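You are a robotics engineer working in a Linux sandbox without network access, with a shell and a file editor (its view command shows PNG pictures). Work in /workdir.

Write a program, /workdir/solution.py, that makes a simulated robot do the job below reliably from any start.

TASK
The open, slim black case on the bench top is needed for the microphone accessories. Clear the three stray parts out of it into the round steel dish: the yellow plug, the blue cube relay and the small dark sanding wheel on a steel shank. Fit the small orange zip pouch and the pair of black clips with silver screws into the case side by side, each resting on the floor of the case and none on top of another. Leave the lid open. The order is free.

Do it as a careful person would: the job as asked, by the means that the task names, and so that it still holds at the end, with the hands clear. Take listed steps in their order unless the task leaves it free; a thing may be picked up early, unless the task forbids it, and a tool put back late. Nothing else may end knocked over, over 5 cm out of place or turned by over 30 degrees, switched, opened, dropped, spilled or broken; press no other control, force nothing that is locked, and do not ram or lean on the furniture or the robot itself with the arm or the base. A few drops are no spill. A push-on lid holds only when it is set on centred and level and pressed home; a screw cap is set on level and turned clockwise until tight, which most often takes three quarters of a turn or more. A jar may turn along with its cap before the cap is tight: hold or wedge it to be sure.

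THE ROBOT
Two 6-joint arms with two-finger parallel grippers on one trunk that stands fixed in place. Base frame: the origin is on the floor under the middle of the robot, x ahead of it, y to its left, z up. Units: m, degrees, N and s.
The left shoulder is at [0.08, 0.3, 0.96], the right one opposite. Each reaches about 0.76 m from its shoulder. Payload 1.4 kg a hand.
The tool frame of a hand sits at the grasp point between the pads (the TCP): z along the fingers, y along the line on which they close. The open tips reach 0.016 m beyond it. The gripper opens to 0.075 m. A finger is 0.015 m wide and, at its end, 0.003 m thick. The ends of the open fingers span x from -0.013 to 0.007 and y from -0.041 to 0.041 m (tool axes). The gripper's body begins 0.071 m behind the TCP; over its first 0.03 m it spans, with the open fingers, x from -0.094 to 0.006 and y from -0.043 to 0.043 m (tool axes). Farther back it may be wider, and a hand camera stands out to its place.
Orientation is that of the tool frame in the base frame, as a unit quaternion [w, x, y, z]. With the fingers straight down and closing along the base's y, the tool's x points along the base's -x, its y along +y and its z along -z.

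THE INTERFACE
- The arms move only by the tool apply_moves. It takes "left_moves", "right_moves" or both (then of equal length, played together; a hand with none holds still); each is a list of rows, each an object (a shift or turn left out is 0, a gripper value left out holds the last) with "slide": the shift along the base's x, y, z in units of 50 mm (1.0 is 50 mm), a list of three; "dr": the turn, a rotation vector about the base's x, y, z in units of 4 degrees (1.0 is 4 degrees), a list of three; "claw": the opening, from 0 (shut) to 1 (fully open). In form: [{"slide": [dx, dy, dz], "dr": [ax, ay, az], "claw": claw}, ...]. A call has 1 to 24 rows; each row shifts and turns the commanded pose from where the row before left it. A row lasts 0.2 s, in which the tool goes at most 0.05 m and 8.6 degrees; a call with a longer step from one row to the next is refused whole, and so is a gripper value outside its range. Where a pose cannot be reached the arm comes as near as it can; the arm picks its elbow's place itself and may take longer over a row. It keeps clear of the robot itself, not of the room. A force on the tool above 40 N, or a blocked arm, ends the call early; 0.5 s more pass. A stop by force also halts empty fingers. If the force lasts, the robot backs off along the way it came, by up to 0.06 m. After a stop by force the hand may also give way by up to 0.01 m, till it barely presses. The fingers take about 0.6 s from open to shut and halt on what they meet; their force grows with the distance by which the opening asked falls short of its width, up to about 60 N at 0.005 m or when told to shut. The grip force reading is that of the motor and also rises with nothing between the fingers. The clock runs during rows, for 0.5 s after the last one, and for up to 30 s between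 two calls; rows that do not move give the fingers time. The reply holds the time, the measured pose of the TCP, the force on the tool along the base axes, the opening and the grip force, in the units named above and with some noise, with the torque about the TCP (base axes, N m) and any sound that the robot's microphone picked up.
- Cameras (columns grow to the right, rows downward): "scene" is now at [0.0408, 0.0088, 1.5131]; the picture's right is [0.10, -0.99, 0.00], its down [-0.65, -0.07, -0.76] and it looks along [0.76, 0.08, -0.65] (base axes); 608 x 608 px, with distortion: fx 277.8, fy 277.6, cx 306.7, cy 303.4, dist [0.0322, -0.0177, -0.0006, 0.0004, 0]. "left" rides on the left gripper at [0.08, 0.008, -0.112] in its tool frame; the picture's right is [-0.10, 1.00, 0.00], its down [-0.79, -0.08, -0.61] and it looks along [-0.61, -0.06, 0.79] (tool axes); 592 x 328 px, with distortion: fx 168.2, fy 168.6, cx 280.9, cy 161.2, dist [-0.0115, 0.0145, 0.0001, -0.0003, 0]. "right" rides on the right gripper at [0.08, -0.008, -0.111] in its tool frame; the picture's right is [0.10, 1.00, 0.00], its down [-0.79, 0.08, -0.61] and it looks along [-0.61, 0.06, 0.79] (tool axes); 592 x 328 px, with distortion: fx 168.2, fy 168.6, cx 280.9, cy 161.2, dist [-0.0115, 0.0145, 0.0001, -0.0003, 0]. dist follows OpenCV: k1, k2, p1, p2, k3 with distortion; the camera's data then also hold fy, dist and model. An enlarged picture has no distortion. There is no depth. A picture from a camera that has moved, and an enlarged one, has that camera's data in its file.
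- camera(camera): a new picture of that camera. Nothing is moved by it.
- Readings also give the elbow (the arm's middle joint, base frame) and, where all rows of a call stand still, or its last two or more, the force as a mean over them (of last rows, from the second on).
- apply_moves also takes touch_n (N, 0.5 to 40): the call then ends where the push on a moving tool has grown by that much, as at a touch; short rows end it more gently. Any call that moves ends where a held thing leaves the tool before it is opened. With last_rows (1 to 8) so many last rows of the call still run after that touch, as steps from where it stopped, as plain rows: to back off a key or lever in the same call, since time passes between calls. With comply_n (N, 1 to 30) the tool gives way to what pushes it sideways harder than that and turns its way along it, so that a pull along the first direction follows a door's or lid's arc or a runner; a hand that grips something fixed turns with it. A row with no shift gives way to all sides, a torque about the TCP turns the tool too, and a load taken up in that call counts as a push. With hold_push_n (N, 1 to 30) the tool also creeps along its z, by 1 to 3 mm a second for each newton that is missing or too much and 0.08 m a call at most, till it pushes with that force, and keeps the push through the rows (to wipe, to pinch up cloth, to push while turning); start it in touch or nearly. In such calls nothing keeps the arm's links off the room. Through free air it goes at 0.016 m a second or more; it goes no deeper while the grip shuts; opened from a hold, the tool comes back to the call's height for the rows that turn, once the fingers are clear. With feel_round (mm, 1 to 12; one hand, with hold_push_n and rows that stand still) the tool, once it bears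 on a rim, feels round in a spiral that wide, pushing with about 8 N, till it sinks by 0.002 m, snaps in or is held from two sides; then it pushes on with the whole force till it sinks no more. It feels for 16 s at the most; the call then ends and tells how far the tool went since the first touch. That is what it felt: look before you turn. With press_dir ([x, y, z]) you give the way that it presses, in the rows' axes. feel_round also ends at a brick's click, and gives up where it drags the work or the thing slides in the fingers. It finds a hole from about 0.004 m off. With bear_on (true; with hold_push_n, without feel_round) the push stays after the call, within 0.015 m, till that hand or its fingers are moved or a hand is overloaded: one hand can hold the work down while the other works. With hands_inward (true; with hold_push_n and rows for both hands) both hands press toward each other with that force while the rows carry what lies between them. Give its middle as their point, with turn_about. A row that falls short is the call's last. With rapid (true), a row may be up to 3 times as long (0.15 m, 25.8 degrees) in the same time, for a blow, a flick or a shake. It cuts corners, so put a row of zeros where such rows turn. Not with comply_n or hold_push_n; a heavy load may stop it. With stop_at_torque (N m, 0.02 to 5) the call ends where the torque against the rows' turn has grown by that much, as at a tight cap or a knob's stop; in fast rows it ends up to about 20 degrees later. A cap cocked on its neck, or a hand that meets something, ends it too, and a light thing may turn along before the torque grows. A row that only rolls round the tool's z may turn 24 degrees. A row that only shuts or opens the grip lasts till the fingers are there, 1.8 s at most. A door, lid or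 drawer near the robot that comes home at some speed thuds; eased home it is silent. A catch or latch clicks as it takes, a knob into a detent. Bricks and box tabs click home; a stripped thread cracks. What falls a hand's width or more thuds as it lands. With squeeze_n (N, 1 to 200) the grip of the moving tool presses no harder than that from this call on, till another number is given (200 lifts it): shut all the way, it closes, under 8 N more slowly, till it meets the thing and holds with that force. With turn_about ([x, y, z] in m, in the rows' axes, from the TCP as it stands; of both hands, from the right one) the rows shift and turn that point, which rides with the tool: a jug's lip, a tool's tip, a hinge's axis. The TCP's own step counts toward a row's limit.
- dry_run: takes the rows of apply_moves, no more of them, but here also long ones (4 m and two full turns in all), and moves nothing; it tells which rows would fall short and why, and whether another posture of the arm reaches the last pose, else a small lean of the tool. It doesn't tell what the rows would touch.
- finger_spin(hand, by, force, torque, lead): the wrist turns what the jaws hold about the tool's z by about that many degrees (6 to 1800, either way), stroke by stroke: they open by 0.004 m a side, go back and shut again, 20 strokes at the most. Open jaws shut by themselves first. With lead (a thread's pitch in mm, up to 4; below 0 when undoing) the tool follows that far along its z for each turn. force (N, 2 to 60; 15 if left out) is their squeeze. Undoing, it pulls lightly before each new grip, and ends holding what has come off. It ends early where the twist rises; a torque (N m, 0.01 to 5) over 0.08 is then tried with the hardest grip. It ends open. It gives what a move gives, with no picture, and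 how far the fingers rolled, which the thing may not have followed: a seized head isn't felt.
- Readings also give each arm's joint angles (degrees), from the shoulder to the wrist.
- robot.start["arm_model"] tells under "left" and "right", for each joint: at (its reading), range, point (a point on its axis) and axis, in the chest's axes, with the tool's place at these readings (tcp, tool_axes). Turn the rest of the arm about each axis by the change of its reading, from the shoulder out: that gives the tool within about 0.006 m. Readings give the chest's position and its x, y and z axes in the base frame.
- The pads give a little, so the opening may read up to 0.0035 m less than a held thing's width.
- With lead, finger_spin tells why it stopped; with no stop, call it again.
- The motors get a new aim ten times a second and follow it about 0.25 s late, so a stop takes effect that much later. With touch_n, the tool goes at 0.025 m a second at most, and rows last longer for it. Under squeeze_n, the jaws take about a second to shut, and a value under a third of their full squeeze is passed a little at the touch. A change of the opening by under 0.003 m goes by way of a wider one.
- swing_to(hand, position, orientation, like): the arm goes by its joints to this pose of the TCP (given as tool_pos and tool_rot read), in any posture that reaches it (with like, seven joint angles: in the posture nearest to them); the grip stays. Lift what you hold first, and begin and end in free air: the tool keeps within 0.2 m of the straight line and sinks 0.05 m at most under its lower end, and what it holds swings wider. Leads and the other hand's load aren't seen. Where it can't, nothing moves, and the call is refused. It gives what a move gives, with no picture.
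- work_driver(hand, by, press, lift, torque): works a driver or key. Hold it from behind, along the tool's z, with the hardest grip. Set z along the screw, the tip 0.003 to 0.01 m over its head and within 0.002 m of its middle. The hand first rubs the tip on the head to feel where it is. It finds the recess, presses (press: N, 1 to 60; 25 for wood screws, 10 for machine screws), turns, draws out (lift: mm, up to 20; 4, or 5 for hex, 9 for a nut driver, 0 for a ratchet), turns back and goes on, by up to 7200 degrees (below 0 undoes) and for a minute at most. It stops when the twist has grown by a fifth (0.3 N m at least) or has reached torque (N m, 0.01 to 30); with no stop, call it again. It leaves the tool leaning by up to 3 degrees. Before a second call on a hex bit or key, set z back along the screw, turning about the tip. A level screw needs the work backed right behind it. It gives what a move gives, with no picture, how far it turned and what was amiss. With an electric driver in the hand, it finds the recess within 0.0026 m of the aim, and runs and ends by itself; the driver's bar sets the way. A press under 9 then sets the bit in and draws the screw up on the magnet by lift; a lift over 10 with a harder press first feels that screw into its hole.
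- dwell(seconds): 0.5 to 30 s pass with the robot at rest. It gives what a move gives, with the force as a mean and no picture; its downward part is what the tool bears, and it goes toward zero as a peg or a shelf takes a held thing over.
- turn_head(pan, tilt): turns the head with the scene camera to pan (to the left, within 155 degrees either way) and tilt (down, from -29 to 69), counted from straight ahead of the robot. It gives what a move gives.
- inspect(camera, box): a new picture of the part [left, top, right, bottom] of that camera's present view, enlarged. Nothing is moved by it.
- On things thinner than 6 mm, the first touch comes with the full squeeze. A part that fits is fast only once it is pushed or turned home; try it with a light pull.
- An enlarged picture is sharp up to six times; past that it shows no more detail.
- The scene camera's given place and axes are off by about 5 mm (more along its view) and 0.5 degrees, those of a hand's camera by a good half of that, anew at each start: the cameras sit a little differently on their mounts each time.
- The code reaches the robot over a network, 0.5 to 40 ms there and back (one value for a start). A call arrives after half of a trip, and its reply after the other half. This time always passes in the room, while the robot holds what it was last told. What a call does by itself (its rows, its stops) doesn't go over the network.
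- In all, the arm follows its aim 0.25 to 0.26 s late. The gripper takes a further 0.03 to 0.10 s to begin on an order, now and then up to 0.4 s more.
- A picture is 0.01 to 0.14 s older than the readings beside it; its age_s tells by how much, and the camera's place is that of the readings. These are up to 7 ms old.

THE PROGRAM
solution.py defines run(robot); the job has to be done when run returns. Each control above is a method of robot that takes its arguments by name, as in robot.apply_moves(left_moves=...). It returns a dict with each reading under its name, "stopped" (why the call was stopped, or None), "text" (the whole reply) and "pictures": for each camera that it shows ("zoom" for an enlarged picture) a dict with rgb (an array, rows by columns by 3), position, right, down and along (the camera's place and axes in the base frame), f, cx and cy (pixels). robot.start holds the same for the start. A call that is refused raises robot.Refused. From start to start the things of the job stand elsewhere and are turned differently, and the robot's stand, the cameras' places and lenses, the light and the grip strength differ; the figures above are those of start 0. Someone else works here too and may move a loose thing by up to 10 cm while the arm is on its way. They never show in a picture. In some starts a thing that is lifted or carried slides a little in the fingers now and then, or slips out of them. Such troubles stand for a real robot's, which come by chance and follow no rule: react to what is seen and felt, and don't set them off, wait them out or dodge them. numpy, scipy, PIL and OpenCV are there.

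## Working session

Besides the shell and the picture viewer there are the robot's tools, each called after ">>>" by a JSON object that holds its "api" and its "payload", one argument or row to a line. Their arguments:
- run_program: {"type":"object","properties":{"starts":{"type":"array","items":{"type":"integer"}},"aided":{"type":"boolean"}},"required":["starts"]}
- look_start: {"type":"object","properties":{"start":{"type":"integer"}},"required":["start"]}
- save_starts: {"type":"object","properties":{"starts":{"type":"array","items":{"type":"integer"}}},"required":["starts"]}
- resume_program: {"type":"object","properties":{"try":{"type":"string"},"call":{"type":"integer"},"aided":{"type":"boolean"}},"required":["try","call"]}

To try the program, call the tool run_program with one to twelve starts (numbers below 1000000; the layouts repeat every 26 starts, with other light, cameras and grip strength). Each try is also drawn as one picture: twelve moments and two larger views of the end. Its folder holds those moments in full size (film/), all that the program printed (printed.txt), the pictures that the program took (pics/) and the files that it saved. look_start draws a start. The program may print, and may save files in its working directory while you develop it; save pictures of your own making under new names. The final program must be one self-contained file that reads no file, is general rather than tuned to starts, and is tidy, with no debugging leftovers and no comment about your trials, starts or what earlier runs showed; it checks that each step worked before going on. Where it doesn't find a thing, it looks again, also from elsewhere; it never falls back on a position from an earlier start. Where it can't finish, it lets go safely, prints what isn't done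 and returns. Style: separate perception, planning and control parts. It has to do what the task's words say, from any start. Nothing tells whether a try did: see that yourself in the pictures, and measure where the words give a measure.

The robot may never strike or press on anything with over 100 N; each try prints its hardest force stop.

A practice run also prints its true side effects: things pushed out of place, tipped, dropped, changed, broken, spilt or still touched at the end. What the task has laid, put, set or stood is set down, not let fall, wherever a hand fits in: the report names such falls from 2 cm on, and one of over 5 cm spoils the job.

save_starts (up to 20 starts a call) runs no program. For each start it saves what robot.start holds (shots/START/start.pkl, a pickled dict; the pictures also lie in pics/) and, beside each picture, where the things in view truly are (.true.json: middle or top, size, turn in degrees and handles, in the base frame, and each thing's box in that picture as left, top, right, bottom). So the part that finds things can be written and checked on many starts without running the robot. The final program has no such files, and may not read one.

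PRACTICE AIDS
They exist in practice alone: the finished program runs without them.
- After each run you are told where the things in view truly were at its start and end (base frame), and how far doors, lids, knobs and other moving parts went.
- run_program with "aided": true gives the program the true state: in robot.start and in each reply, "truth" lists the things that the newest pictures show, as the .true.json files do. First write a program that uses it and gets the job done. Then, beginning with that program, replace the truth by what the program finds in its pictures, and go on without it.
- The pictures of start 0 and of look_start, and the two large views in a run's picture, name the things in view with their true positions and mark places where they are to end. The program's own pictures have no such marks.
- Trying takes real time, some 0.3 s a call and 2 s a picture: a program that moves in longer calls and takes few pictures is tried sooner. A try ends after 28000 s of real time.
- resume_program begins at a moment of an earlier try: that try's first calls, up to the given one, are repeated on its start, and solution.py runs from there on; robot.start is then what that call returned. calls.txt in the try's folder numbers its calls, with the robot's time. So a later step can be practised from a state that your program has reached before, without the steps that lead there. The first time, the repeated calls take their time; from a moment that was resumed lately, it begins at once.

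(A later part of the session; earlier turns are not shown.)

```bash
cd /workdir; awk '$1>=120{printf "%s:%s:%s ", $1,int($2),substr($4,1,3)}' runs/025_start2615/calls.txt; echo; ls runs/025_start2615/pics/*.png | xargs -n1 basename | sed 's/.png//' | tr '\n' ' '; echo; cat src/90_job.py
```

```text
120:346:app 121:347:app 122:347:app 123:348:app 124:349:app 125:349:app 126:351:app 127:353:app 128:355:app 129:355:cam 130:355:ins 131:355:ins 132:358:app 133:358:app 134:359:app 135:360:app 136:362:app 137:367:app 138:367:ins 139:367:ins 140:395:app 141:400:app 142:402:app 143:403:app 144:403:cam 145:403:ins 146:403:ins 147:407:app 148:408:app 149:408:app 150:410:app 151:416:app 152:421:app 153:422:app 154:423:app 155:426:app 156:432:app 157:434:app 158:434:ins 159:434:ins 160:439:app 161:445:app 162:447:app 163:447:app 164:447:cam 165:448:ins 166:448:ins 167:450:app 168:451:app 169:451:app 170:452:app 171:453:app 172:453:app 173:456:app 174:456:app 175:458:app 176:464:app 177:466:app 178:466:ins 179:466:ins 180:496:app 181:500:app 182:500:cam 183:500:ins 184:501:ins 185:503:app 186:504:app 187:504:app 188:506:app 189:508:app 190:509:app 191:510:app 192:511:app 193:513:app 194:518:app 195:518:ins 196:518:ins 197:548:app 198:553:app 199:555:app 200:556:app 201:556:cam 202:556:ins 203:556:ins 204:559:app 205:559:app 206:560:app 207:561:app 208:563:app 209:566:app 210:567:app 211:567:app 212:567:cam 213:568:ins 214:568:ins 215:570:app 216:570:app 217:571:app 218:572:app 219:574:app 220:580:app 221:583:app 222:583:ins 223:583:ins 224:614:app 225:619:app 226:621:app 227:622:app 228:623:app 229:623:cam 230:623:ins 231:623:ins 232:625:app 233:626:app 234:626:app 235:627:app 236:629:app 237:632:app 238:637:app 239:639:app 240:639:ins 241:639:ins 242:670:app 243:676:app 244:678:app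 245:678:cam 246:678:ins 247:678:ins 248:680:app 249:681:app 250:681:app 251:682:app 252:683:app 253:685:app 254:686:app 255:689:app 256:689:cam 257:689:ins 258:689:ins 259:691:app 260:692:app 261:693:app 262:693:app 263:694:app 264:695:app 265:696:app 266:699:app 267:704:app 268:706:app 269:706:ins 270:706:ins 271:734:app 272:739:app 273:741:app 274:741:app 275:741:cam 276:742:ins 277:742:ins 278:748:app 279:750:app 280:750:ins 281:750:ins 282:780:app 283:786:app 284:787:app 285:788:app 286:788:cam 287:789:ins 288:789:ins 289:792:app 290:793:app 291:794:app 292:794:app 293:795:app 294:796:app 295:798:app 296:800:app 297:803:app 298:804:app 299:804:cam 300:804:ins 301:804:ins 302:806:app 303:807:app 304:808:app 305:809:app 306:811:app 307:816:app 308:817:app 309:817:ins 310:817:ins 311:848:app 312:854:app 313:856:app 314:857:app 315:857:cam 316:857:ins 317:857:ins 318:859:app 319:860:app 320:860:app 321:861:app 322:862:app 323:863:app 324:865:app 325:867:app 326:869:app 327:874:app 328:876:app 329:876:ins 330:876:ins 331:908:app 332:913:app 333:915:app 334:915:cam 335:916:ins 336:916:ins 337:918:app 338:919:app 339:920:app 340:922:app 341:923:app 342:924:app 343:925:app 344:927:app 345:929:app 346:935:app 347:937:app 348:937:ins 349:937:ins 350:943:app 351:946:app 352:946:cam 353:947:ins 354:947:ins 355:949:app 356:950:app 357:950:app 358:951:app 359:952:app 360:953:app 361:955:app 362:961:app 363:963:app 364:963:cam 365:963:ins 366:963:ins 367:965:app 368:966:app 369:967:app 370:967:app 371:968:app 372:969:app 373:970:app 374:972:app 375:977:app 376:979:app 377:979:ins 378:979:ins 379:985:app 380:990:app 381:993:app 382:993:cam 383:993:ins 384:993:ins 385:996:app 386:996:app 387:998:app 388:1001:app 389:1004:app 390:1004:cam 391:1004:ins 392:1004:ins 393:1006:app 394:1007:app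 395:1008:app 396:1008:app 397:1009:app 398:1011:app 399:1017:app 400:1019:app 401:1019:ins 402:1019:ins 403:1027:app 404:1032:app 405:1032:app 406:1033:cam 407:1033:ins 408:1033:ins 409:1035:app 410:1036:app 411:1037:app 412:1037:app 413:1038:app 414:1040:app 415:1042:app 416:1047:app 417:1048:app 418:1049:app 419:1049:cam 420:1049:ins 421:1049:ins 422:1051:app 423:1052:app 424:1052:app 425:1053:app 426:1054:app 427:1056:app 428:1061:app 429:1063:app 430:1063:ins 431:1063:ins 432:1089:app 433:1093:app 434:1093:app 435:1093:cam 436:1094:ins 437:1094:ins 438:1097:app 439:1097:app 440:1098:app 441:1099:app 442:1100:app 443:1100:app 444:1102:app 445:1107:app 446:1113:app 447:1114:app 448:1115:app 449:1116:app 450:1117:app 451:1119:app 452:1124:app 453:1124:ins 454:1124:ins 455:1145:app 456:1146:app 457:1146:cam 458:1146:ins 459:1157:app 460:1158:app 
000_left 000_right 000_scene 005_zoom 006_zoom 007_zoom 009_zoom 012_zoom 014_zoom 017_zoom 019_left 022_left 024_left 027_left 031_left 032_zoom 034_zoom 045_left 046_zoom 047_zoom 059_zoom 060_zoom 065_left 066_zoom 067_zoom 078_left 079_zoom 080_zoom 091_zoom 092_zoom 097_left 098_zoom 099_zoom 106_left 107_zoom 108_zoom 118_zoom 119_zoom 122_zoom 124_zoom 126_zoom 128_right 130_right 133_right 135_right 139_right 140_zoom 141_zoom 151_right 152_zoom 153_zoom 161_zoom 162_zoom 168_right 169_zoom 170_zoom 183_zoom 184_zoom 190_right 191_zoom 192_zoom 204_zoom 205_zoom 209_left 210_zoom 211_zoom 222_zoom 223_zoom 229_left 230_zoom 231_zoom 240_left 241_zoom 242_zoom 251_zoom 252_zoom 259_left 260_zoom 261_zoom 270_zoom 271_zoom 276_left 277_zoom 278_zoom 287_left 288_zoom 289_zoom 301_zoom 302_zoom 307_right 308_zoom 309_zoom 313_zoom 314_zoom 320_right 321_zoom 322_zoom 333_right 334_zoom 335_zoom 343_zoom 344_zoom 350_left 351_zoom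 352_zoom 364_zoom 365_zoom 370_left 371_zoom 372_zoom 384_zoom 385_zoom 388_left 389_zoom 390_zoom 401_left 402_zoom 403_zoom 414_zoom 415_zoom 419_left 420_zoom 421_zoom 427_left 428_zoom 429_zoom 439_zoom 440_zoom 444_right 445_zoom 446_zoom 457_right 458_zoom 459_zoom 468_zoom 469_zoom 474_left 475_zoom 476_zoom 492_zoom 493_zoom 497_left 498_zoom 
# ======================================================================================
# The job
# ======================================================================================

PARKED = (38, 95, 95, 75, 0, 0)  # postures, as joint angles of the left arm
OVERLOOKING = (-27, 72, 59, 73, 3, -64)
CALIBRATING = ((-22, 58, 43, 70, -3, 65), (-12, 82, 72, 75, 0, 0), (-26, 57, 46, 53, 3, -66),
               OVERLOOKING, (-40, 70, 60, 70, 0, 30), (-38, 60, 45, 60, 0, -40))


class Job:
    """Looks, plans one transfer, carries it out and looks again, until nothing is left to do."""

    ROUNDS = 36   # it gives up after so many transfers,
    SEARCHES = 8  # and on fallen things after so many searches
    SQUEEZE = 30  # newtons

    def __init__(self, robot):
        self.arms = {side: Arm(robot, side) for side in FEET}
        self.head = Head(robot)
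        self.scene = Scene()
        self.pattern = None
        self.calibrated = set()
        self.home_of_case = None  # where the case stood before it was slid
        self.mishaps = []
        self.false_alarms = 0
        self.searches = 0
        self.rng = np.random.default_rng(0)

    @property
    def room(self):
        return Room(self.scene.things, self.scene.clutter, self.mishaps)

    @property
    def planner(self):
        return Planner([arm.mover for arm in self.arms.values()], self.room, self.pattern.view.eye,
                       self.rng)

    def travel(self, arm, pose, **load):
        way = replace(arm.mover, **load).way(self.room, arm.aim, pose)
        if way is None:
            raise Setback("no free way")
        arm.follow(way)

    def park(self, arm):
        """Takes the arm off the bench and out of the head's sight."""
        for _ in range(4):
            try:
                if length(step_between(arm.pose, arm.posture(PARKED))[:3]) > 0.04:
                    self.travel(arm, arm.posture(PARKED))
                    arm.check_command()
                return
            except Setback:
                note("   park failed")  #dev
                with suppress(Setback):
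                    arm.move_straight(arm.mover.drawn_back(arm.pose, 0.04, 0.0))

    def calibrate(self, arm):
        """Finds where the hand's camera sits, and how the arm's true pose differs from the read."""
        def visits(postures):
            for joints in postures:
                with suppress(Setback):
                    if arm.mover.clearance(self.room, arm.posture(joints)[None])[0] > 0.025:
                        self.travel(arm, arm.posture(joints))
                        yield

        steps = [arm.measure_mount() for _ in itertools.islice(visits(CALIBRATING), 3)]
        arm.mount = nudged(arm.given_mount, np.median(steps or [np.zeros(6)], axis=0))
        for _ in visits(CALIBRATING):
            arm.look(self.pattern)
            if len(arm.errors.postures) >= 4:
                break
        self.calibrated.add(arm.side)

    def calibrate_head(self):
        view, scene = self.head.look(), Scene()
        scene.clear_up([view], Scene.SURE)
        self.head.lift = scene.fit_height(view)
        note("LIFT", self.head.lift * 1e3)  #dev

    def survey(self):
        """Looks at the bench with the head, and with a hand where that leaves a doubt."""
        view, scene = self.head.look(), self.scene
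        scene.doubt_what_differs(view)
        scene.clear_up([view], Scene.SURE)
        report(scene)  #dev
        self.pattern = BenchPattern(view, view.cover_of(*scene.things))
        if not all(map(scene.vessel, VESSELS)):
            scene.clear_up([self.head.look(), *self.look_over_the_edge()], Scene.SURE)
        if all(map(scene.vessel, VESSELS)):
            scene.clutter.learn(view, scene.things)
            scene.clear_up([view, *self.look_from_elsewhere()], Scene.FOUND)
            for kind in scene.missing():
                if scene.all_known and self.searches < self.SEARCHES:
                    self.look_for_fallen(kind)
        for thing in scene.parts():
            if thing.kind is POUCH and thing.roll:
                thing.pose = zip_on_top(view, thing.pose)
        report(scene)  #dev

    def look_over_the_edge(self):
        """Views from both hands, held so high that they meet nothing on an unknown bench."""
        for arm in self.arms.values():
            with suppress(Setback):
                self.travel(arm, arm.posture(OVERLOOKING))
                yield arm.look(self.pattern)
            self.park(arm)

    def hiding_places(self):
        """Points within reach at which a missing thing might lie unseen by the head."""
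        room = self.room
        spots = np.vstack([spots_on(name, room.vessel(name), 0.03 if name == "bench" else 0.015)
                           for name in ("bench", *VESSELS)]) + 0.008 * UP
        spots = spots[(room.distance(spots) > 0.004) & (spots[:, 0] < 0.76)]
        return spots[~room.in_sight(self.pattern.view.eye, spots)]

    def views_of(self, targets):
        """Enlarged views of these points from the left hand, each with the points that it shows."""
        arm = self.arms["left"]
        if arm.side not in self.calibrated:
            self.calibrate(arm)
        for pose, shown in plan_look(arm.mover, self.room, arm.mount, targets, self.rng):
            with suppress(Setback):
                self.travel(arm, pose)
                note("LOOK", shown.mean().round(2), pose[:3, 3] * 1e3)  #dev
                yield arm.look_closer(arm.look(self.pattern), targets[shown]), shown

    def look_from_elsewhere(self):
        """Views from a hand of the things in doubt and of the places that are hidden."""
        scene, unseen = self.scene, self.hiding_places()
        for _ in range(3):
            if not scene.missing() or self.planner.lid_in_the_way(self.room):
                unseen = unseen[:0]
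            targets = np.vstack([unseen] + [carry(thing.pose, thing.kind.skin) + 0.003 * UP
                                            for thing in scene.parts() if not thing.score])
            if not len(targets):
                break
            for view, shown in itertools.islice(self.views_of(targets), 1):
                scene.clear_up([view], Scene.SURE)
                unseen = unseen[~shown[:len(unseen)]]
                yield view

    def look_for_fallen(self, kind):
        """Looks for a lost thing on the walls and on the other things, with the head and a hand."""
        self.searches += 1
        search = FallenSearch(self.scene, kind)
        fit = search.best_fit()
        note("FALLEN?", kind.name, round(fit.score, 2), fit.position * 1e3, fit.pose[2, :3])  #dev
        if fit.score > search.FOUND:
            views = self.views_of(carry(fit.pose, kind.skin) + 0.005 * UP)
            fit = search.best_fit([view for view, _ in itertools.islice(views, 2)])
        note("FALLEN", kind.name, fit.support, round(fit.score, 2), fit.position * 1e3, fit.pose[2, :3])  #dev
        if fit.score > search.FOUND:
            self.scene.things.append(fit)

    def glance(self, arm, target, load=()):
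        """Makes sure from above the target that neither it nor anything near it has moved."""
        def is_near(thing, reach):
            return thing.support == "bench" and length(thing.position - arm.pose[:3, 3]) < reach

        views = [arm.look(self.pattern, load), self.head.look([arm])]
        keep("check", target, *self.scene.things)  #dev
        for thing in self.scene.things:
            if thing is target or is_near(thing, 0.3):
                before = thing.pose
                in_place = self.scene.find_again(views, thing)
                if thing.pose is not before and (thing is target or is_near(thing, 0.2)):
                    raise Setback(f"the {thing.kind.name} has moved")
                if thing is target and thing.kind.goal and in_place is False and not self.false_alarms:
                    self.false_alarms += 1
                    thing.score = 0.0
                    raise Setback(f"the {thing.kind.name} is not to be seen")
        self.false_alarms = 0

    def grasp(self, arm, plan):
        """Takes hold of the thing; the width at which the fingers halt tells whether they have it."""
        stop, thing = plan.grip.stop, plan.thing
        arm.open_to(stop.opening)
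        with self.noting_mishaps(stop):
            self.travel(arm, stop.above_empty)
            arm.settle(stop.above_empty, 0.003, 0.01)
        self.glance(arm, thing)
        seen, thing.score = thing.score, 0.0
        try:
            with self.noting_mishaps(stop):
                arm.move_straight(stop.pose)
                if arm.settle(stop.pose) > 0.009:
                    raise Setback(f"the fingers do not get to the {thing.kind.name}")
                arm.shut(self.SQUEEZE)
                if not arm.holds(plan.grip.hold.width):
                    if thing.kind.goal and not seen:
                        self.scene.take_out(thing)
                    raise Setback(f"the fingers have missed the {thing.kind.name}")
        except Setback:
            self.let_go(arm, stop)
            raise

    @contextmanager
    def noting_mishaps(self, stop):
        """If the step fails, later plans will prefer other poses to that of this stop."""
        try:
            yield
        except Setback:
            self.mishaps.append(stop.pose)
            raise

    def let_go(self, arm, stop):
        """Opens the fingers and lifts them clear."""
        for _ in range(3):
            if arm.squeezing:
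                with suppress(Setback):
                    arm.open_to(max(stop.opening, arm.opening + 0.008))
        above = (arm.pose + stop.above_empty - stop.pose)[:3, 3]
        with suppress(Setback):
            arm.move_straight(make_pose(above, arm.aim[:3, :3]))

    def drag_case(self, arm, plan):
        """Slides the case, or swings its lid."""
        case = plan.thing
        self.grasp(arm, plan)
        if self.home_of_case is None:
            self.home_of_case = case.pose
        with suppress(Setback), self.noting_mishaps(plan.grip.stop):
            arm.drag(plan.way)
        slid = arm.pose @ inverse(plan.release.pose) @ plan.laid.pose
        self.scene.move(case, replace(plan.laid, pose=make_pose(slid[:3, 3] * [1, 1, 0],
                                                                turn("z", heading(slid)))))
        self.let_go(arm, plan.release)

    def lay_down(self, arm, plan):
        """Carries the held thing to its place and lowers it there."""
        stop = plan.release
        with self.noting_mishaps(stop):
            self.travel(arm, stop.above_full, load=plan.load)
            arm.settle(stop.above_full, 0.003, 0.01)
        self.glance(arm, self.scene.vessel(plan.laid.support), [plan.load])
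        with self.noting_mishaps(stop):
            arm.move_straight(stop.pose)
            if arm.settle(shifted(stop.pose, -0.002 * UP), 0.003) > 0.015:
                arm.move_straight(stop.above_full)
                raise Setback(f"the {plan.thing.kind.name} does not get down")

    def lower_on_the_spot(self, arm, load):
        """Lowers a load that cannot be taken anywhere until it rests on what lies under it."""
        poses = shifted(arm.pose, -np.outer(np.arange(0, 0.4, 0.002), UP))
        free = self.room.distance(carry(poses, load), give=0.0).min(axis=1) > 0
        with suppress(Setback):
            arm.move_straight(poses[np.argmin(free)])

    def lift(self, arm, plan):
        """Lifts the held thing, but puts it back if more than its weight holds the arm down."""
        stop = plan.grip.stop
        with suppress(Setback):
            arm.move_straight(stop.above_full)
        if arm.trails_by(0.025, 4.5):
            self.mishaps.append(stop.pose)
            with suppress(Setback):
                arm.move_straight(stop.pose)
            self.let_go(arm, stop)
            raise Setback(f"the {plan.thing.kind.name} is caught on something")

    def carry_over(self, arm, plan):
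        """Takes a small thing and lays it down, at another place if the planned one fails."""
        self.grasp(arm, plan)
        self.lift(arm, plan)
        self.scene.take_out(plan.thing)
        holding = partial(arm.holds, plan.grip.hold.width)
        for attempt in range(4):
            if not holding():
                raise Setback(f"the {plan.thing.kind.name} has slipped")
            if attempt:
                plan = self.planner.another_release(plan)
            with suppress(Setback):
                self.lay_down(arm, plan)
                if holding():
                    self.scene.things.append(plan.laid)
                break
        else:
            self.lower_on_the_spot(arm, plan.load)
        self.let_go(arm, plan.release)

    def next_transfer(self):
        """The next transfer, planned for an arm that has been calibrated, or None."""
        while all(map(self.scene.vessel, VESSELS)):
            plan = self.planner.next_transfer(self.home_of_case)
            if plan is None or plan.side in self.calibrated:
                return plan
            self.park(self.arms["left"])
            self.calibrate(self.arms[plan.side])
        return None

    def what_is_undone(self):
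        room, case = self.room, self.scene.vessel("case")
        for kind in room.missing():
            yield f"the {kind.name} was not found"
        for thing in room.parts():
            name, goal = thing.kind.name, thing.kind.goal
            if not lies_well(room, thing):
                yield f"the {name} does not lie on the floor of the {goal}"
            elif goal == "case" and thing.rest[2, 2] < 0.5:
                yield f"the {name} lies in the case but is tipped over"
            elif not thing.score:
                yield f"the {name} was laid in the {goal} but cannot be seen there"
        if self.home_of_case is not None and displacement(case.pose, self.home_of_case) > 0.05:
            yield "the case is not back in its place"
        if case and case.kind.lid_angle < LID_OPEN:
            yield "the lid is not fully open"

    def run(self):
        for arm in self.arms.values():
            with suppress(Setback):
                arm.follow(arm.mover.leg(arm.pose, arm.posture(PARKED)))
        self.calibrate_head()
        self.survey()
        for plan in itertools.islice(iter(self.next_transfer, None), self.ROUNDS):
            note("PLAN", desc(plan))  #dev
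            arm = self.arms[plan.side]
            for other in self.arms.values():
                if other is not arm:
                    self.park(other)
            with suppress(Setback):
                (self.carry_over if plan.thing.kind.goal else self.drag_case)(arm, plan)
            self.park(arm)
            self.survey()
        for arm in self.arms.values():
            self.park(arm)
        undone = "; ".join(self.what_is_undone())
        print(f"Not done: {undone}." if undone else "The job is done.")


def run(robot):
    Job(robot).run()
```

```bash
cd /workdir; cat src/75_steps.py
```

```text
# ======================================================================================
# Planning: what to do next
# ======================================================================================

LID_OPEN = 85  # a lid that stands at less has been knocked


def lies_well(room, thing):
    """Whether the thing is where it has to end; in the case it must rest on nothing but the floor."""
    if thing.support != thing.kind.goal:
        return False
    earlier = replace(room, things=room.things[:room.things.index(thing)]).adding(room.vessel("case"))
    return thing.support == "dish" or earlier.sideways_distance(
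        carry(thing.pose, thing.kind.skin)).min() > -0.002


def first_of(options):
    return next(filter(None, options), None)


def paths_of_case(start, end):
    """Ways to slide from one pose to another: straight, or with a turn on the spot in between."""
    if abs(step_between(start, end)[5]) < SLIGHT_TURN:
        yield line_between(start, end)
    front, back = sorted((start[:3, 3], end[:3, 3]), key=lambda position: position[0])
    for pivot in ((front[0], back[1], 0), front, back):
        stops = start, make_pose(pivot, start[:3, :3]), make_pose(pivot, end[:3, :3]), end
        yield np.concatenate([line_between(a, b) for a, b in itertools.pairwise(stops)
                              if displacement(a, b) > 1e-4])


def fence(kind, poses):
    """Points around a thing on the bench, low down and somewhat higher than it is."""
    rings = [carry(poses, kind.outline) * [1, 1, 0] + height * UP for height in (0.01, 0.04)]
    return np.concatenate(rings, axis=-2)


def gap_to(case, path, thing):
    """For each pose on its path, how near the case comes to the thing."""
    points = carry(inverse(path), fence(thing.kind, thing.pose))
    return body_distance(replace(case, pose=make_pose()), points, 0.0).min(axis=1)


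class Planner:
    """Chooses the next transfer. It may go by way of the bench, to change the grip or the hand.
    If the hands cannot work in the case where it stands, it is drawn nearer or turned for a while."""

    EASY = 7.0      # a transfer up to this cost is taken without a search for a better one
    AWKWARD = 9.0   # a grip beyond this cost is a reason to move the case
    DETOUR = 3.0    # the cost of laying a thing on the bench in between
    MOST_MOVES = 3  # after so many moves a thing makes no more detours
    OVERHANG = 0.03  # so far may an end of the case stand out over the bench's edge

    def __init__(self, movers, room, eye, rng):
        self.movers, self.room, self.eye, self.rng = movers, room, eye, rng

    def next_transfer(self, home):
        """`home` is where the case stood before it was slid, or None."""
        def undone(*kinds):
            return [thing for kind in kinds for thing in room.parts()
                    if thing.kind is kind and not lies_well(room, thing)]

        def options():
            yield self.open_lid()
            if strays or room.missing() or undone(POUCH, CLIP):
                if self.lid_in_the_way(room) or max(self.stray_costs(room), default=0) > self.AWKWARD:
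                    yield self.move_case()
                    yield self.push_case_back()
            yield self.best_transfer(strays)
            if any(thing.support == "case" for thing in strays):
                yield self.move_case(at_any_rate=True)
            if not (room.missing() and self.lid_in_the_way(room)):
                yield from map(self.roll_back, tipped)
                yield self.best_transfer(undone(POUCH))
                yield self.best_transfer(undone(CLIP))
                if undone(POUCH, CLIP):
                    yield self.make_room()
            yield self.best_transfer(fallen_in)
            yield self.slide_home(home)

        room = self.room
        strays = undone(RELAY, WHEEL, PLUG)
        fallen_in = [thing for thing in room.parts() if lies_well(room, thing) and not thing.moves]
        tipped = [thing for thing in room.parts() if thing.kind.goal == "case" and thing.roll
                  and thing.moves <= self.MOST_MOVES]
        return first_of(options())

    def transfer_to(self, room, thing, places):
        return cheapest(plan_transfer(mover, room, thing, find_grips(mover, room, thing), places,
                                      self.rng) for mover in self.movers)

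    def goal_places(self, room, thing):
        return find_places(self.movers, room.without(thing), thing, thing.kind.goal, self.rng)

    def best_transfer(self, things):
        """The first easy transfer of one of the things toward its goal, or else the cheapest."""
        transfers = []
        for thing in things:
            transfers.append(self.transfer_to(self.room, thing, self.goal_places(self.room, thing)))
            if cost_of(transfers[-1]) < self.EASY * (1 + 1.5 * thing.moves):
                return transfers[-1]
        for thing in things:
            transfers.append(self.by_the_bench(thing, self.room))
            if cost_of(transfers[-1]) < self.EASY + self.DETOUR:
                break
        return cheapest(transfers)

    def bench_places(self, room, thing):
        """Roomy places near the front of the bench."""
        yaws = self.rng.uniform(0, 360, 8000)
        spots = self.rng.uniform([BENCH_EDGE + 0.025, -0.3, 0], [BENCH_EDGE + 0.13, 0.5, 0], (8000, 3))
        poses = make_pose(spots + UP * thing.kind.depth(thing.rest), turn("z", yaws) @ thing.rest)
        fences = fence(thing.kind, poses)
        to_edge = fences[..., 0].min(axis=1) - BENCH_EDGE - (0.02 if thing.kind is WHEEL else 0.0)
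        clearance = np.min([room.without(thing).sideways_distance(fences).min(axis=1), to_edge,
                            room.clutter.distance(fences).min(axis=1) - Clutter.OVERHANG], axis=0)
        carried = sum(length(spots - each.position) for each in (thing, room.vessel(thing.kind.goal)))
        costs = short_of(clearance, 0.03, 0.015) + 3 * (carried - carried.min())
        roomy = np.flatnonzero(clearance > 0.017)[:1500]
        return Places("bench", poses[roomy], costs[roomy])

    def stopovers(self, thing, later, keep_free=()):
        """Places on the bench from which, in the later room, the thing gets to its goal."""
        goals = self.goal_places(later, thing)
        places = self.bench_places(self.room.adding(*keep_free), thing)
        costs = places.costs + self.DETOUR * (1 + 2 * thing.moves) + np.min(
            [onward_costs(mover, later.without(thing), thing, places.poses, goals, self.rng)
             for mover in self.movers], axis=0)
        good = costs < costs.min(initial=np.inf) + 6
        return Places("bench", places.poses[good], costs[good])

    def by_the_bench(self, thing, later, keep_free=()):
        """A transfer to a stopover, unless the thing has made detours enough."""
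        if thing.moves >= self.MOST_MOVES:
            return None
        return self.transfer_to(self.room, thing, self.stopovers(thing, later, keep_free))

    def roll_back(self, thing):
        """A transfer that rolls a tipped thing back by a quarter turn. It is set down on an edge,
        so far aslant that it settles the rest of the way."""
        angles = np.sign(thing.roll) * np.array([-90, 18 if thing.roll == 180 else 36])
        back, slant = make_pose(rotation=turn("x", angles))
        places = self.stopovers(replace(thing, pose=thing.pose @ back), self.room.without(thing))
        poses = places.poses @ slant
        poses[:, 2, 3] = thing.kind.depth(poses[:, :3, :3])
        transfer = self.transfer_to(self.room, thing, replace(places, poses=poses, leeway=0.15))
        return transfer and replace(transfer, laid=transfer.laid.flat_on("bench"))

    def make_room(self):
        """Takes a thing out of the case again, as the others cannot be laid beside it."""
        return cheapest(self.by_the_bench(thing, self.room) for thing in self.room.parts("case"))

    def another_release(self, transfer):
        """A new end for a transfer whose thing is in the hand; at worst it is put back."""
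        mover = next(mover for mover in self.movers if mover.side == transfer.side)
        thing = transfer.thing
        options = [self.bench_places(self.room, thing)]
        if transfer.laid.support != "bench":
            options.insert(0, self.goal_places(self.room, thing))
        for places in options:
            other = plan_transfer(mover, self.room, thing, [transfer.grip], places, self.rng)
            if other:
                return other
        return replace(transfer, release=transfer.grip.stop, laid=replace(thing, score=0.0))

    def stray_costs(self, room):
        """For each stray part in the case, the cost of its best grip if it lay there alone."""
        bare = room.without(*room.parts())
        return [min((grip.stop.cost for mover in self.movers
                     for grip in find_grips(mover, bare.adding(thing), thing)), default=30.0)
                for thing in room.parts("case") if thing.kind.goal != "case"]

    def lid_in_the_way(self, room):
        floor = spots_on("case", room.vessel("case"), 0.012) + 0.012 * UP
        return room.in_sight(self.eye, floor).mean() < 0.8

    def clear_paths(self, pose, gap):
        """The paths to a pose on which the case keeps this gap to the dish and to the clutter."""
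        def is_clear(path):
            outlines = carry(path, case.kind.outline)
            gaps = np.column_stack([clutter.distance(outlines).min(axis=1), gap_to(case, path, dish)])
            return ((gaps > np.minimum(gaps[0] - 0.004, gap)).all()
                    and (gap == 0 or clutter.known(outlines).all()))

        (case, dish), clutter = map(self.room.vessel, VESSELS), self.room.clutter
        return list(filter(is_clear, paths_of_case(case.pose, pose)))

    def in_the_way(self, path):
        return [thing for thing in self.room.parts("bench")
                if gap_to(self.room.vessel("case"), path[2:], thing).min() < 0.01]

    def slide_along(self, path):
        room = self.room.without(*self.in_the_way(path))
        return cheapest(plan_slide(mover, room, path) for mover in self.movers)

    def first_step_of(self, slide):
        """The slide itself, or else a transfer of a thing that lies in its way or that would be
        hard to get at afterwards."""
        in_the_way = self.in_the_way(slide.path)
        later = self.room.without(*in_the_way, *self.room.parts("case")).with_case_at(slide.path[-1])
        swept = [replace(slide.thing, pose=pose) for pose in slide.path[::-2]]
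        for thing in sorted(self.room.parts("bench"), key=lambda thing: -thing.kind.radius):
            if thing in in_the_way or not thing.moves and 2 * self.EASY < cost_of(
                    self.transfer_to(later, thing, self.goal_places(later, thing))):
                clearing = self.by_the_bench(thing, later, swept)
                if clearing:
                    return clearing
        return None if in_the_way else slide

    def paths_nearer(self, angle, share):
        """Paths that turn the case by this angle and take it this share of the way to the front."""
        case = self.room.vessel("case")
        for aside in (0, -0.02, 0.02, -0.04, 0.04, -0.06, 0.06, -0.08):
            turned = nudged(case.pose, (0, aside, 0, 0, 0, np.radians(angle)))
            ahead = min(carry(turned, CASE.solids[0].corners)[:, 0].min() + self.OVERHANG,
                        turned[0, 3] - 0.085) - BENCH_EDGE
            pose = shifted(turned, (-share * ahead, 0, 0))
            if displacement(case.pose, pose) > 0.02 and not self.lid_in_the_way(
                    self.room.with_case_at(pose)):
                yield from self.clear_paths(pose, 0.012)[:1]

    def move_case(self, at_any_rate=False):
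        """A step toward a pose of the case in which its inside is easier to get at."""
        def hardship(room):
            return sum(cost + 10 * (cost > self.AWKWARD - 2) for cost in self.stray_costs(room))

        def effort(slide):
            return (hardship(self.room.with_case_at(slide.laid.pose)) + slide.cost / 2
                    + 25 * displacement(case.pose, slide.laid.pose)
                    + self.DETOUR * len(self.in_the_way(slide.path)))

        case, hidden = self.room.vessel("case"), self.lid_in_the_way(self.room)
        if case.moves >= self.MOST_MOVES:
            return None
        moves = (combinations((-90, -75, -60, 75, 90, 105), (1, 0.7)) if hidden
                 else combinations([0], (1, 0.8, 0.6, 0.35)))
        slides = [self.slide_along(path) for move in moves
                  for path in itertools.islice(self.paths_nearer(*move), 3)]
        efforts = {slide: effort(slide) for slide in slides if slide}
        now = np.inf if hidden or at_any_rate else hardship(self.room)
        note("   nearer", round(now, 1), len(efforts), sorted(round(e, 1) for e in efforts.values())[:4])  #dev
        return first_of(self.first_step_of(slide) for slide in sorted(efforts, key=efforts.get)[:5]
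                        if efforts[slide] < now)

    def push_case_back(self):
        """Frees things that lie too close in front of the lid to be taken."""
        case = self.room.vessel("case")
        if case.moves or not self.lid_in_the_way(self.room):
            return None
        shifts = combinations((0.05, 0.03), (0, -0.02, 0.02), [0])
        return first_of(self.slide_along(path) for shift in shifts
                        for path in self.clear_paths(shifted(case.pose, shift), 0.006)[:1])

    def open_lid(self):
        case = self.room.vessel("case")
        if case.kind.lid_angle >= LID_OPEN or case.moves >= 3 * self.MOST_MOVES:
            return None
        return cheapest(plan_opening(mover, self.room) for mover in self.movers)

    def slide_home(self, home):
        """A step that takes the case back to where it stood."""
        def slides(gap):
            for x, y, angle in combinations((-0.004, -0.014), (0, -0.012, 0.012), (0, -12, 12)):
                pose = nudged(home, (x, y, 0, 0, 0, np.radians(angle)))
                paths = self.clear_paths(pose, gap) if displacement(pose, home) < 0.6 * away else []
                slide = paths and self.slide_along(paths[0])
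                if slide:
                    slide.release.cost += displacement(pose, home) / 0.01
                    yield slide

        case = self.room.vessel("case")
        away = 0.0 if home is None else displacement(case.pose, home)
        if away < 0.03 or case.moves >= 2 * self.MOST_MOVES:
            return None
        best = (cheapest(slides(gap)) for gap in (0.012, 0.006, 0.0))
        return first_of(self.first_step_of(slide) for slide in best if slide)
```

```bash
cd /workdir; cat src/70_plan.py
```

```text
# ======================================================================================
# Planning: taking a thing and laying it down elsewhere
# ======================================================================================

LEAST_CLEARANCE = 0.0015
CARRY_HEIGHT = DISH_HEIGHT + 0.013 + SAG
LETTING_GO = 0.012              # by this much the fingers open to let a thing go
STEEPEST_BANK = np.radians(57)  # beyond this, a thing may stay lying on the lower finger
SLIGHT_TURN = np.radians(20)    # beyond this, only the lid gives hold enough to turn the case


def short_of(value, wanted, unit):
    """A cost that grows as a value falls short."""
    return (np.maximum(wanted - value, 0.0) / unit) ** 2


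def tightness(clearance):
    return np.where(clearance < LEAST_CLEARANCE, np.inf, short_of(clearance, 0.008, 0.004))


def hand_rotation(yaw, bank, pitch):
    """Fingers that close across `yaw`, along a line that is `bank` off level."""
    return turn("z", yaw) @ turn("x", bank) @ turn("y", pitch) @ FINGERS_DOWN


def lowest(rotations, points):
    return (rotations[..., 2, :] @ points.T).min(axis=-1)


@dataclass
class Stop:
    """Where the fingers shut or open, with the poses above it for the empty and the full hand."""
    pose: np.ndarray
    opening: float
    cost: float
    above_empty: np.ndarray = None
    above_full: np.ndarray = None


@dataclass
class Grip:
    stop: Stop
    hold: Hold
    pitch: float
    in_hand: np.ndarray  # the thing's pose in the tool's frame once the fingers have squared it


@dataclass
class Places:
    """Poses in which a thing may be laid on a support, and what each would cost."""
    support: str
    poses: np.ndarray
    costs: np.ndarray
    leeway: float = 1.0  # how freely it may be let go at a slant to these poses


@dataclass(eq=False)
class Transfer:
    """One arm takes a thing by a grip and lets go of it where it is to lie."""
    side: str
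    thing: Thing
    grip: Grip
    release: Stop
    laid: Thing
    way: np.ndarray = None   # if the thing is dragged: the poses of the tool
    path: np.ndarray = None  # and those of the thing

    @property
    def cost(self):
        return self.grip.stop.cost + self.release.cost

    @property
    def load(self):
        return carry(self.grip.in_hand, self.thing.kind.skin)


def cost_of(transfer):
    return transfer.cost if transfer else np.inf


def cheapest(transfers):
    best = min(transfers, key=cost_of, default=None)
    return best if np.isfinite(cost_of(best)) else None


def rate_poses(mover, room, poses, costs, count):
    """The costs with those of reach and room added; only the best so many are looked into."""
    slack = mover.slack(poses)
    costs = costs + short_of(slack, 10.0, 10.0) + 2.0 * room.mishaps_near(poses)
    rated = costs = np.where(slack < 0, np.inf, costs)
    for share, stride in ((6, 11), (1, 1)):
        best = np.argsort(rated)[:min(share * count, np.isfinite(rated).sum())]
        rated = np.full(len(costs), np.inf)
        rated[best] = costs[best] + tightness(mover.clearance(room, poses[best], stride))
    return rated


def way_up(mover, room, stop, rise):
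    """The pose so far above a stop with the freest way to it; the stop gets that way's cost."""
    closing, along = stop.pose[:3, 1], stop.pose[:3, 2]
    tops = [shifted(stop.pose, way * rise / way[2])
            for way in (UP - closing * closing[2], UP - along, -along)]
    tops.append(mover.drawn_back(stop.pose, rise, 0.0))
    lines = np.linspace(stop.pose, np.array(tops), 10)
    clearance = replace(mover, opening=stop.opening).clearance(room, lines)
    costs = tightness(clearance).mean(axis=0) + tightness(clearance[-1] - 0.003)
    costs[mover.slack(lines[-1]) < -2] = np.inf
    stop.cost += costs.min()
    return tops[costs.argmin()]


def add_empty_way(mover, room, stop, thing):
    top = max(carry(thing.pose, thing.kind.corners)[:, 2].max(), DISH_HEIGHT) + 0.016
    stop.above_empty = way_up(mover, room, stop, min(top - thing.level, 0.06))


def add_full_way(mover, room, stop, thing, grip):
    skin = carry(thing.pose, thing.kind.skin)
    untouched = room.sideways_distance(skin) > 0.005
    loaded = replace(mover, load=carry(grip.in_hand, thing.kind.skin[untouched]))
    stop.above_full = way_up(loaded, room, stop, max(CARRY_HEIGHT - skin[:, 2].min(), 0.02))


def grips_by(thing, hold, opening, rate=lambda poses, costs: costs, boldness=1):
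    """The best grip by this hold for each side from which, and each slant at which, it is taken.
    Bolder grips are more askew and farther from the middle."""
    level = make_pose(thing.position, thing.rest)
    lean, across = thing.pose @ inverse(level), thing.rest @ hold.across
    if abs(across[2]) > 0.55:
        return
    square = np.degrees(np.arctan2(across[1], across[0])) - 90
    groups, steps = ((1, -1), range(-60, 61, 5)), np.arange(-boldness, boldness + 1)
    skews, asides = 15 * steps if thing.kind.goal else [0], steps if hold.play else [0]
    side, pitch, skew, bank, aside = combinations(*groups, skews, range(-30, 31, 5), asides).T
    yaw, slope = square + 90 * (1 - side), side * np.degrees(np.arcsin(across[2]))
    rotations = hand_rotation(yaw + skew, slope + bank, pitch)
    points = carry(level, np.array([hold.point])) + np.outer(aside * hold.play, turn("z", square)[:, 0])
    tip, up_the_pad = np.array([0.001, 0.0, TIP]), np.array([-0.35, 0.0, -1.0])
    tip_height = thing.level + hold.floor + 0.002 - lowest(rotations, finger_points(hold.width) - tip)
    depth = np.minimum((points[:, 2] - tip_height) / (rotations[:, 2] @ up_the_pad), hold.bite)
    too_shallow = short_of(depth, min(hold.bite, 0.006), 0.003)
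    pads = tip + np.outer(depth, up_the_pad)
    poses = lean @ make_pose(points - (rotations @ pads[..., None])[..., 0], rotations)
    costs = (hold.cost + (bank / 10 / hold.leeway) ** 2 + (skew / 11 / min(hold.leeway, 1)) ** 2
             + (pitch / 50) ** 2 + (pitch / 55) ** 8 + 0.5 * aside**2 + too_shallow)
    costs = rate(poses, np.where(too_shallow > 1.8, np.inf, costs))
    by_group = costs.reshape(len(groups[0]) * len(groups[1]), -1)
    for k in by_group.argmin(axis=1) + np.arange(0, by_group.size, by_group.shape[1]):
        if np.isfinite(costs[k]):
            squared = hand_rotation(yaw[k], slope[k], pitch[k])
            in_hand = inverse(make_pose(points[k] - squared @ pads[k], squared)) @ level
            yield Grip(Stop(poses[k], opening, costs[k]), hold, pitch[k], in_hand)


def shuts_freely(room, grip):
    """Whether the fingers meet nothing of the room on their way to the thing."""
    stroke = np.vstack([finger_points(opening) for opening
                        in np.linspace(grip.hold.width, grip.stop.opening, 5)])
    return room.sideways_distance(carry(grip.stop.pose, stroke)).min() > 0


def find_grips(mover, room, thing, boldness=1):
    """The grips that the arm can reach and leave again; bolder ones if none of them is easy."""
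    best = {}
    for hold, spare in itertools.product(thing.kind.holds, (0.011, 0.018, 0.03)[:boldness + 1]):
        opening = min(hold.width + spare, FULL_OPENING)
        rate = partial(rate_poses, replace(mover, opening=opening), room, count=1000 * boldness)
        for grip in grips_by(thing, hold, opening, rate, boldness):
            key = hold, grip.pitch, (grip.in_hand[:3, :3] @ hold.across)[1] > 0
            better = key not in best or grip.stop.cost < best[key].stop.cost
            if better and shuts_freely(room.without(thing), grip):
                best[key] = grip
    for grip in best.values():
        add_empty_way(mover, room, grip.stop, thing)
        if thing.kind.goal:
            add_full_way(mover, room.without(thing), grip.stop, thing, grip)
    grips = [grip for grip in best.values() if np.isfinite(grip.stop.cost)]
    if boldness == 1 and thing.kind.goal and not any(grip.stop.cost < 6 for grip in grips):
        return find_grips(mover, room, thing, boldness=2)
    return grips


def ease_of_reach(movers, room, points, rng):
    """For each point, the share of ways to hold a hand in which it gets there."""
    rotations = hand_rotation(rng.uniform(-150, 150, 60), 0.0, rng.uniform(-10, 55, 60))
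    poses = make_pose(points[:, None], rotations).reshape(-1, 4, 4)
    costs = [rate_poses(replace(mover, opening=0.0), room, poses, np.zeros(len(poses)), 3000)
             for mover in movers]
    return np.isfinite(costs).reshape(len(movers), len(points), -1).mean(axis=(0, 2))


def find_places(movers, room, thing, support, rng):
    """Poses in which the thing could lie in a vessel, with costs for being cramped, for
    lying askew in the case and for using up room that is easy to reach."""
    vessel = room.vessel(support)
    spots, yaws = spots_on(support, vessel, 0.003), rng.uniform(0, 360, 6000)
    rotations = turn("z", yaws + heading(vessel.pose) - heading(thing.rest)) @ thing.rest
    poses = make_pose(rng.choice(spots, len(yaws)) + UP * thing.kind.depth(rotations[0]), rotations)
    clearance = room.sideways_distance(carry(poses, thing.kind.skin)).min(axis=1)
    clearance -= 0.002 if support == "dish" else 0.008
    costs = short_of(clearance, 0.007, 0.006) + (support == "case") * np.sin(np.radians(2 * yaws)) ** 2
    poses, costs = poses[clearance > 0][:1200], costs[clearance > 0][:1200]
    probes = spots_on(support, vessel, 0.012) + UP * 0.02
    ease = np.sqrt(ease_of_reach(movers, room.without(*room.parts()), probes, rng)) + 0.01
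    free = room.sideways_distance(probes - UP * 0.01).clip(0.001, None)
    beside = body_distance(Thing(thing.kind, make_pose()), carry(inverse(poses), probes - UP * 0.01))
    left = np.clip(beside, 0.0, free) ** 2 @ ease / (free**2 @ ease)
    return Places(support, poses, costs + 5 * (left.max(initial=0) - left))


def releases_for(mover, room, thing, grip, places, rng):
    """The best ways in which a hand with this grip could let go at one of the places."""
    count, leeway = 6000, grip.hold.leeway * places.leeway
    chosen = rng.integers(len(places.poses), size=count)
    bank, tilt = rng.normal(0, 13 * leeway, count), rng.normal(0, 7, count)
    level = (places.poses @ inverse(grip.in_hand))[chosen]
    yaw = np.degrees(np.arctan2(level[:, 1, 1], level[:, 0, 1])) - 90
    rotations = turn("z", yaw) @ turn("x", bank) @ turn("y", tilt) @ turn("z", -yaw) @ level[:, :3, :3]
    mover = replace(mover, opening=grip.hold.width + LETTING_GO)
    under = np.vstack([carry(grip.in_hand, thing.kind.corners), finger_points(grip.hold.width)])
    middle = grip.in_hand[:3, 3]
    drop = LEVEL[places.support] - lowest(rotations, under - middle) - places.poses[chosen, 2, 3]
    poses = make_pose(places.poses[chosen, :3, 3] + np.outer(drop, UP) - rotations @ middle, rotations)
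    costs = places.costs[chosen] + (bank / 18 / leeway) ** 2 + (tilt / 12) ** 2 + (drop / 0.007) ** 2
    unsafe = (drop > 0.012) | (np.abs(rotations[:, 2, 1]) > np.sin(STEEPEST_BANK))
    costs = rate_poses(mover, room, poses, np.where(unsafe, np.inf, costs), 120)
    return [Transfer(mover.side, thing, grip, Stop(poses[k], mover.opening, costs[k]),
                     Thing(thing.kind, places.poses[chosen[k]], places.support, 0.0, thing.moves + 1))
            for k in np.argsort(costs)[:3] if np.isfinite(costs[k])]


def plan_transfer(mover, room, thing, grips, places, rng):
    """The best way to take the thing by one of the grips to one of the places, or None."""
    if not len(places.poses):
        return None
    room = room.without(thing)
    transfers = sorted((transfer for grip in grips for transfer
                        in releases_for(mover, room, thing, grip, places, rng)), key=cost_of)[:40]
    for transfer in transfers:
        add_empty_way(mover, room.adding(transfer.laid), transfer.release, transfer.laid)
        add_full_way(mover, room, transfer.release, transfer.laid, transfer.grip)
    tried = []
    while len(tried) < 4 and cost_of(cheapest(transfers)) + 2 * len(tried) < cost_of(cheapest(tried)):
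        transfer = cheapest(transfers)
        loaded = replace(mover, opening=transfer.grip.hold.width, load=transfer.load)
        way = loaded.way(room, transfer.grip.stop.above_full, transfer.release.above_full)
        climbed = np.inf if way is None else way[:, 2, 3].max() - way[[0, -1], 2, 3].max()
        transfer.release.cost += climbed / 0.04
        tried.append(transfer)
        transfers = [other for other in transfers if 15 < length(
            mover.joints(other.release.pose) - mover.joints(transfer.release.pose))]
    return cheapest(tried)


def onward_costs(mover, room, thing, poses, goals, rng):
    """For each pose of the thing, about what it would cost to take it from there to a goal."""
    if not len(poses) or not len(goals.poses):
        return np.full(len(poses), np.inf)
    transfers = [transfer for hold in thing.kind.holds
                 for grip in grips_by(thing, hold, hold.width + 0.018)
                 for transfer in releases_for(mover, room, thing, grip, goals, rng)[:1]]
    costs = [rate_poses(replace(mover, opening=transfer.grip.stop.opening), room,
                        poses @ inverse(transfer.grip.in_hand), np.full(len(poses), transfer.cost), 150)
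             for transfer in transfers]
    return np.min(costs + [np.full(len(poses), np.inf)], axis=0)


def displacement(pose, other):
    """How far the case goes from one pose to the other, with its turn counted in."""
    return length(step_between(pose, other) * [1, 1, 0, 0, 0, 0.1])


def plan_drag(mover, rooms, shifts, path, by_the_lid):
    """The best way to take hold of the case and follow these shifts, which make the second room
    of the first, or None."""
    case, slid = (room.vessel("case") for room in rooms)
    pull = (slid.position - case.position) / (displacement(case.pose, slid.pose) + 1e-9)
    drags = []
    for grip in find_grips(mover, rooms[0], case) + [
            replace(grip, stop=replace(grip.stop, pose=inverse(shifts[-1]) @ grip.stop.pose))
            for grip in find_grips(mover, rooms[1], slid)]:
        lever = np.cross(pull, grip.stop.pose[:3, 3] - case.position)[2]
        way = shifts @ grip.stop.pose
        if mover.slack(way).min() < 0 or (by_the_lid and grip.hold.width == CASE_WALL):
            continue
        first, last = stops = [Stop(pose, grip.stop.opening, 0.0) for pose in way[[0, -1]]]
        for stop, room in zip(stops, rooms):
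            stop.cost = rate_poses(replace(mover, opening=stop.opening), room, stop.pose[None],
                                   np.array([grip.stop.cost / 2 + (lever / 0.05) ** 2]), 1)[0]
            add_empty_way(mover, room, stop, room.vessel("case"))
        drags.append(Transfer(mover.side, case, replace(grip, stop=first), last,
                              Thing(slid.kind, slid.pose, moves=case.moves + 1), way, path))
    return cheapest(drags)


def plan_slide(mover, room, path):
    """The best way to slide the case, with what lies in it, through these poses, or None."""
    return plan_drag(mover, (room, room.with_case_at(path[-1])), path @ inverse(path[0]), path,
                     by_the_lid=abs(step_between(path[0], path[-1])[5]) > SLIGHT_TURN)


def plan_opening(mover, room):
    """The best way to swing the lid fully open, or None."""
    case = room.vessel("case")
    lids = case.pose @ [open_case(angle).lid for angle in range(case.kind.lid_angle, CASE.lid_angle)]
    return plan_drag(mover, (room, room.without(case).adding(replace(case, kind=CASE))),
                     lids @ inverse(lids[0]), case.pose[None], by_the_lid=True)


def plan_look(mover, room, mount, targets, rng):
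    """Poses from which the hand's camera shows many of the target points, the best first,
    each with the points that it shows."""
    joints = rng.uniform(JOINT_LOW + 4, JOINT_HIGH - 4, (60000, 6))
    poses = mover.poses(joints)
    poses = poses[(poses[:, 0, 3] > 0.4) & (np.abs(poses[:, 2, 3] - 0.2) < 0.1)
                  & (poses[:, 2, 2] < -0.4)
                  & (length(poses[:, :3, 3] - targets.mean(axis=0)) < 0.4)][:1500]
    poses = poses[mover.clearance(room, poses) > 0.03]
    points = carry(inverse(poses @ mount), targets)
    x, y = np.moveaxis(points[..., :2] / np.maximum(points[..., 2:], 1e-3), -1, 0)
    shown = (np.abs(x) < 1.3) & (y > -0.8) & (y < np.where(np.abs(x) > 0.75, 0.6, -0.2))
    eyes = (poses @ mount)[:, :3, 3]
    rays = eyes[:, None] - targets
    worth = rays[..., 2] / length(rays) * ramp(length(rays), 0.6, 0.25)
    likely = np.argsort(-(shown * worth).sum(axis=1))[:200]
    for k in likely:
        shown[k] &= room.in_sight(eyes[k], targets)
    best = likely[np.argsort(-(shown * worth)[likely].sum(axis=1))[:5]]
    return [(poses[k], shown[k]) for k in best if shown[k].any()]
```

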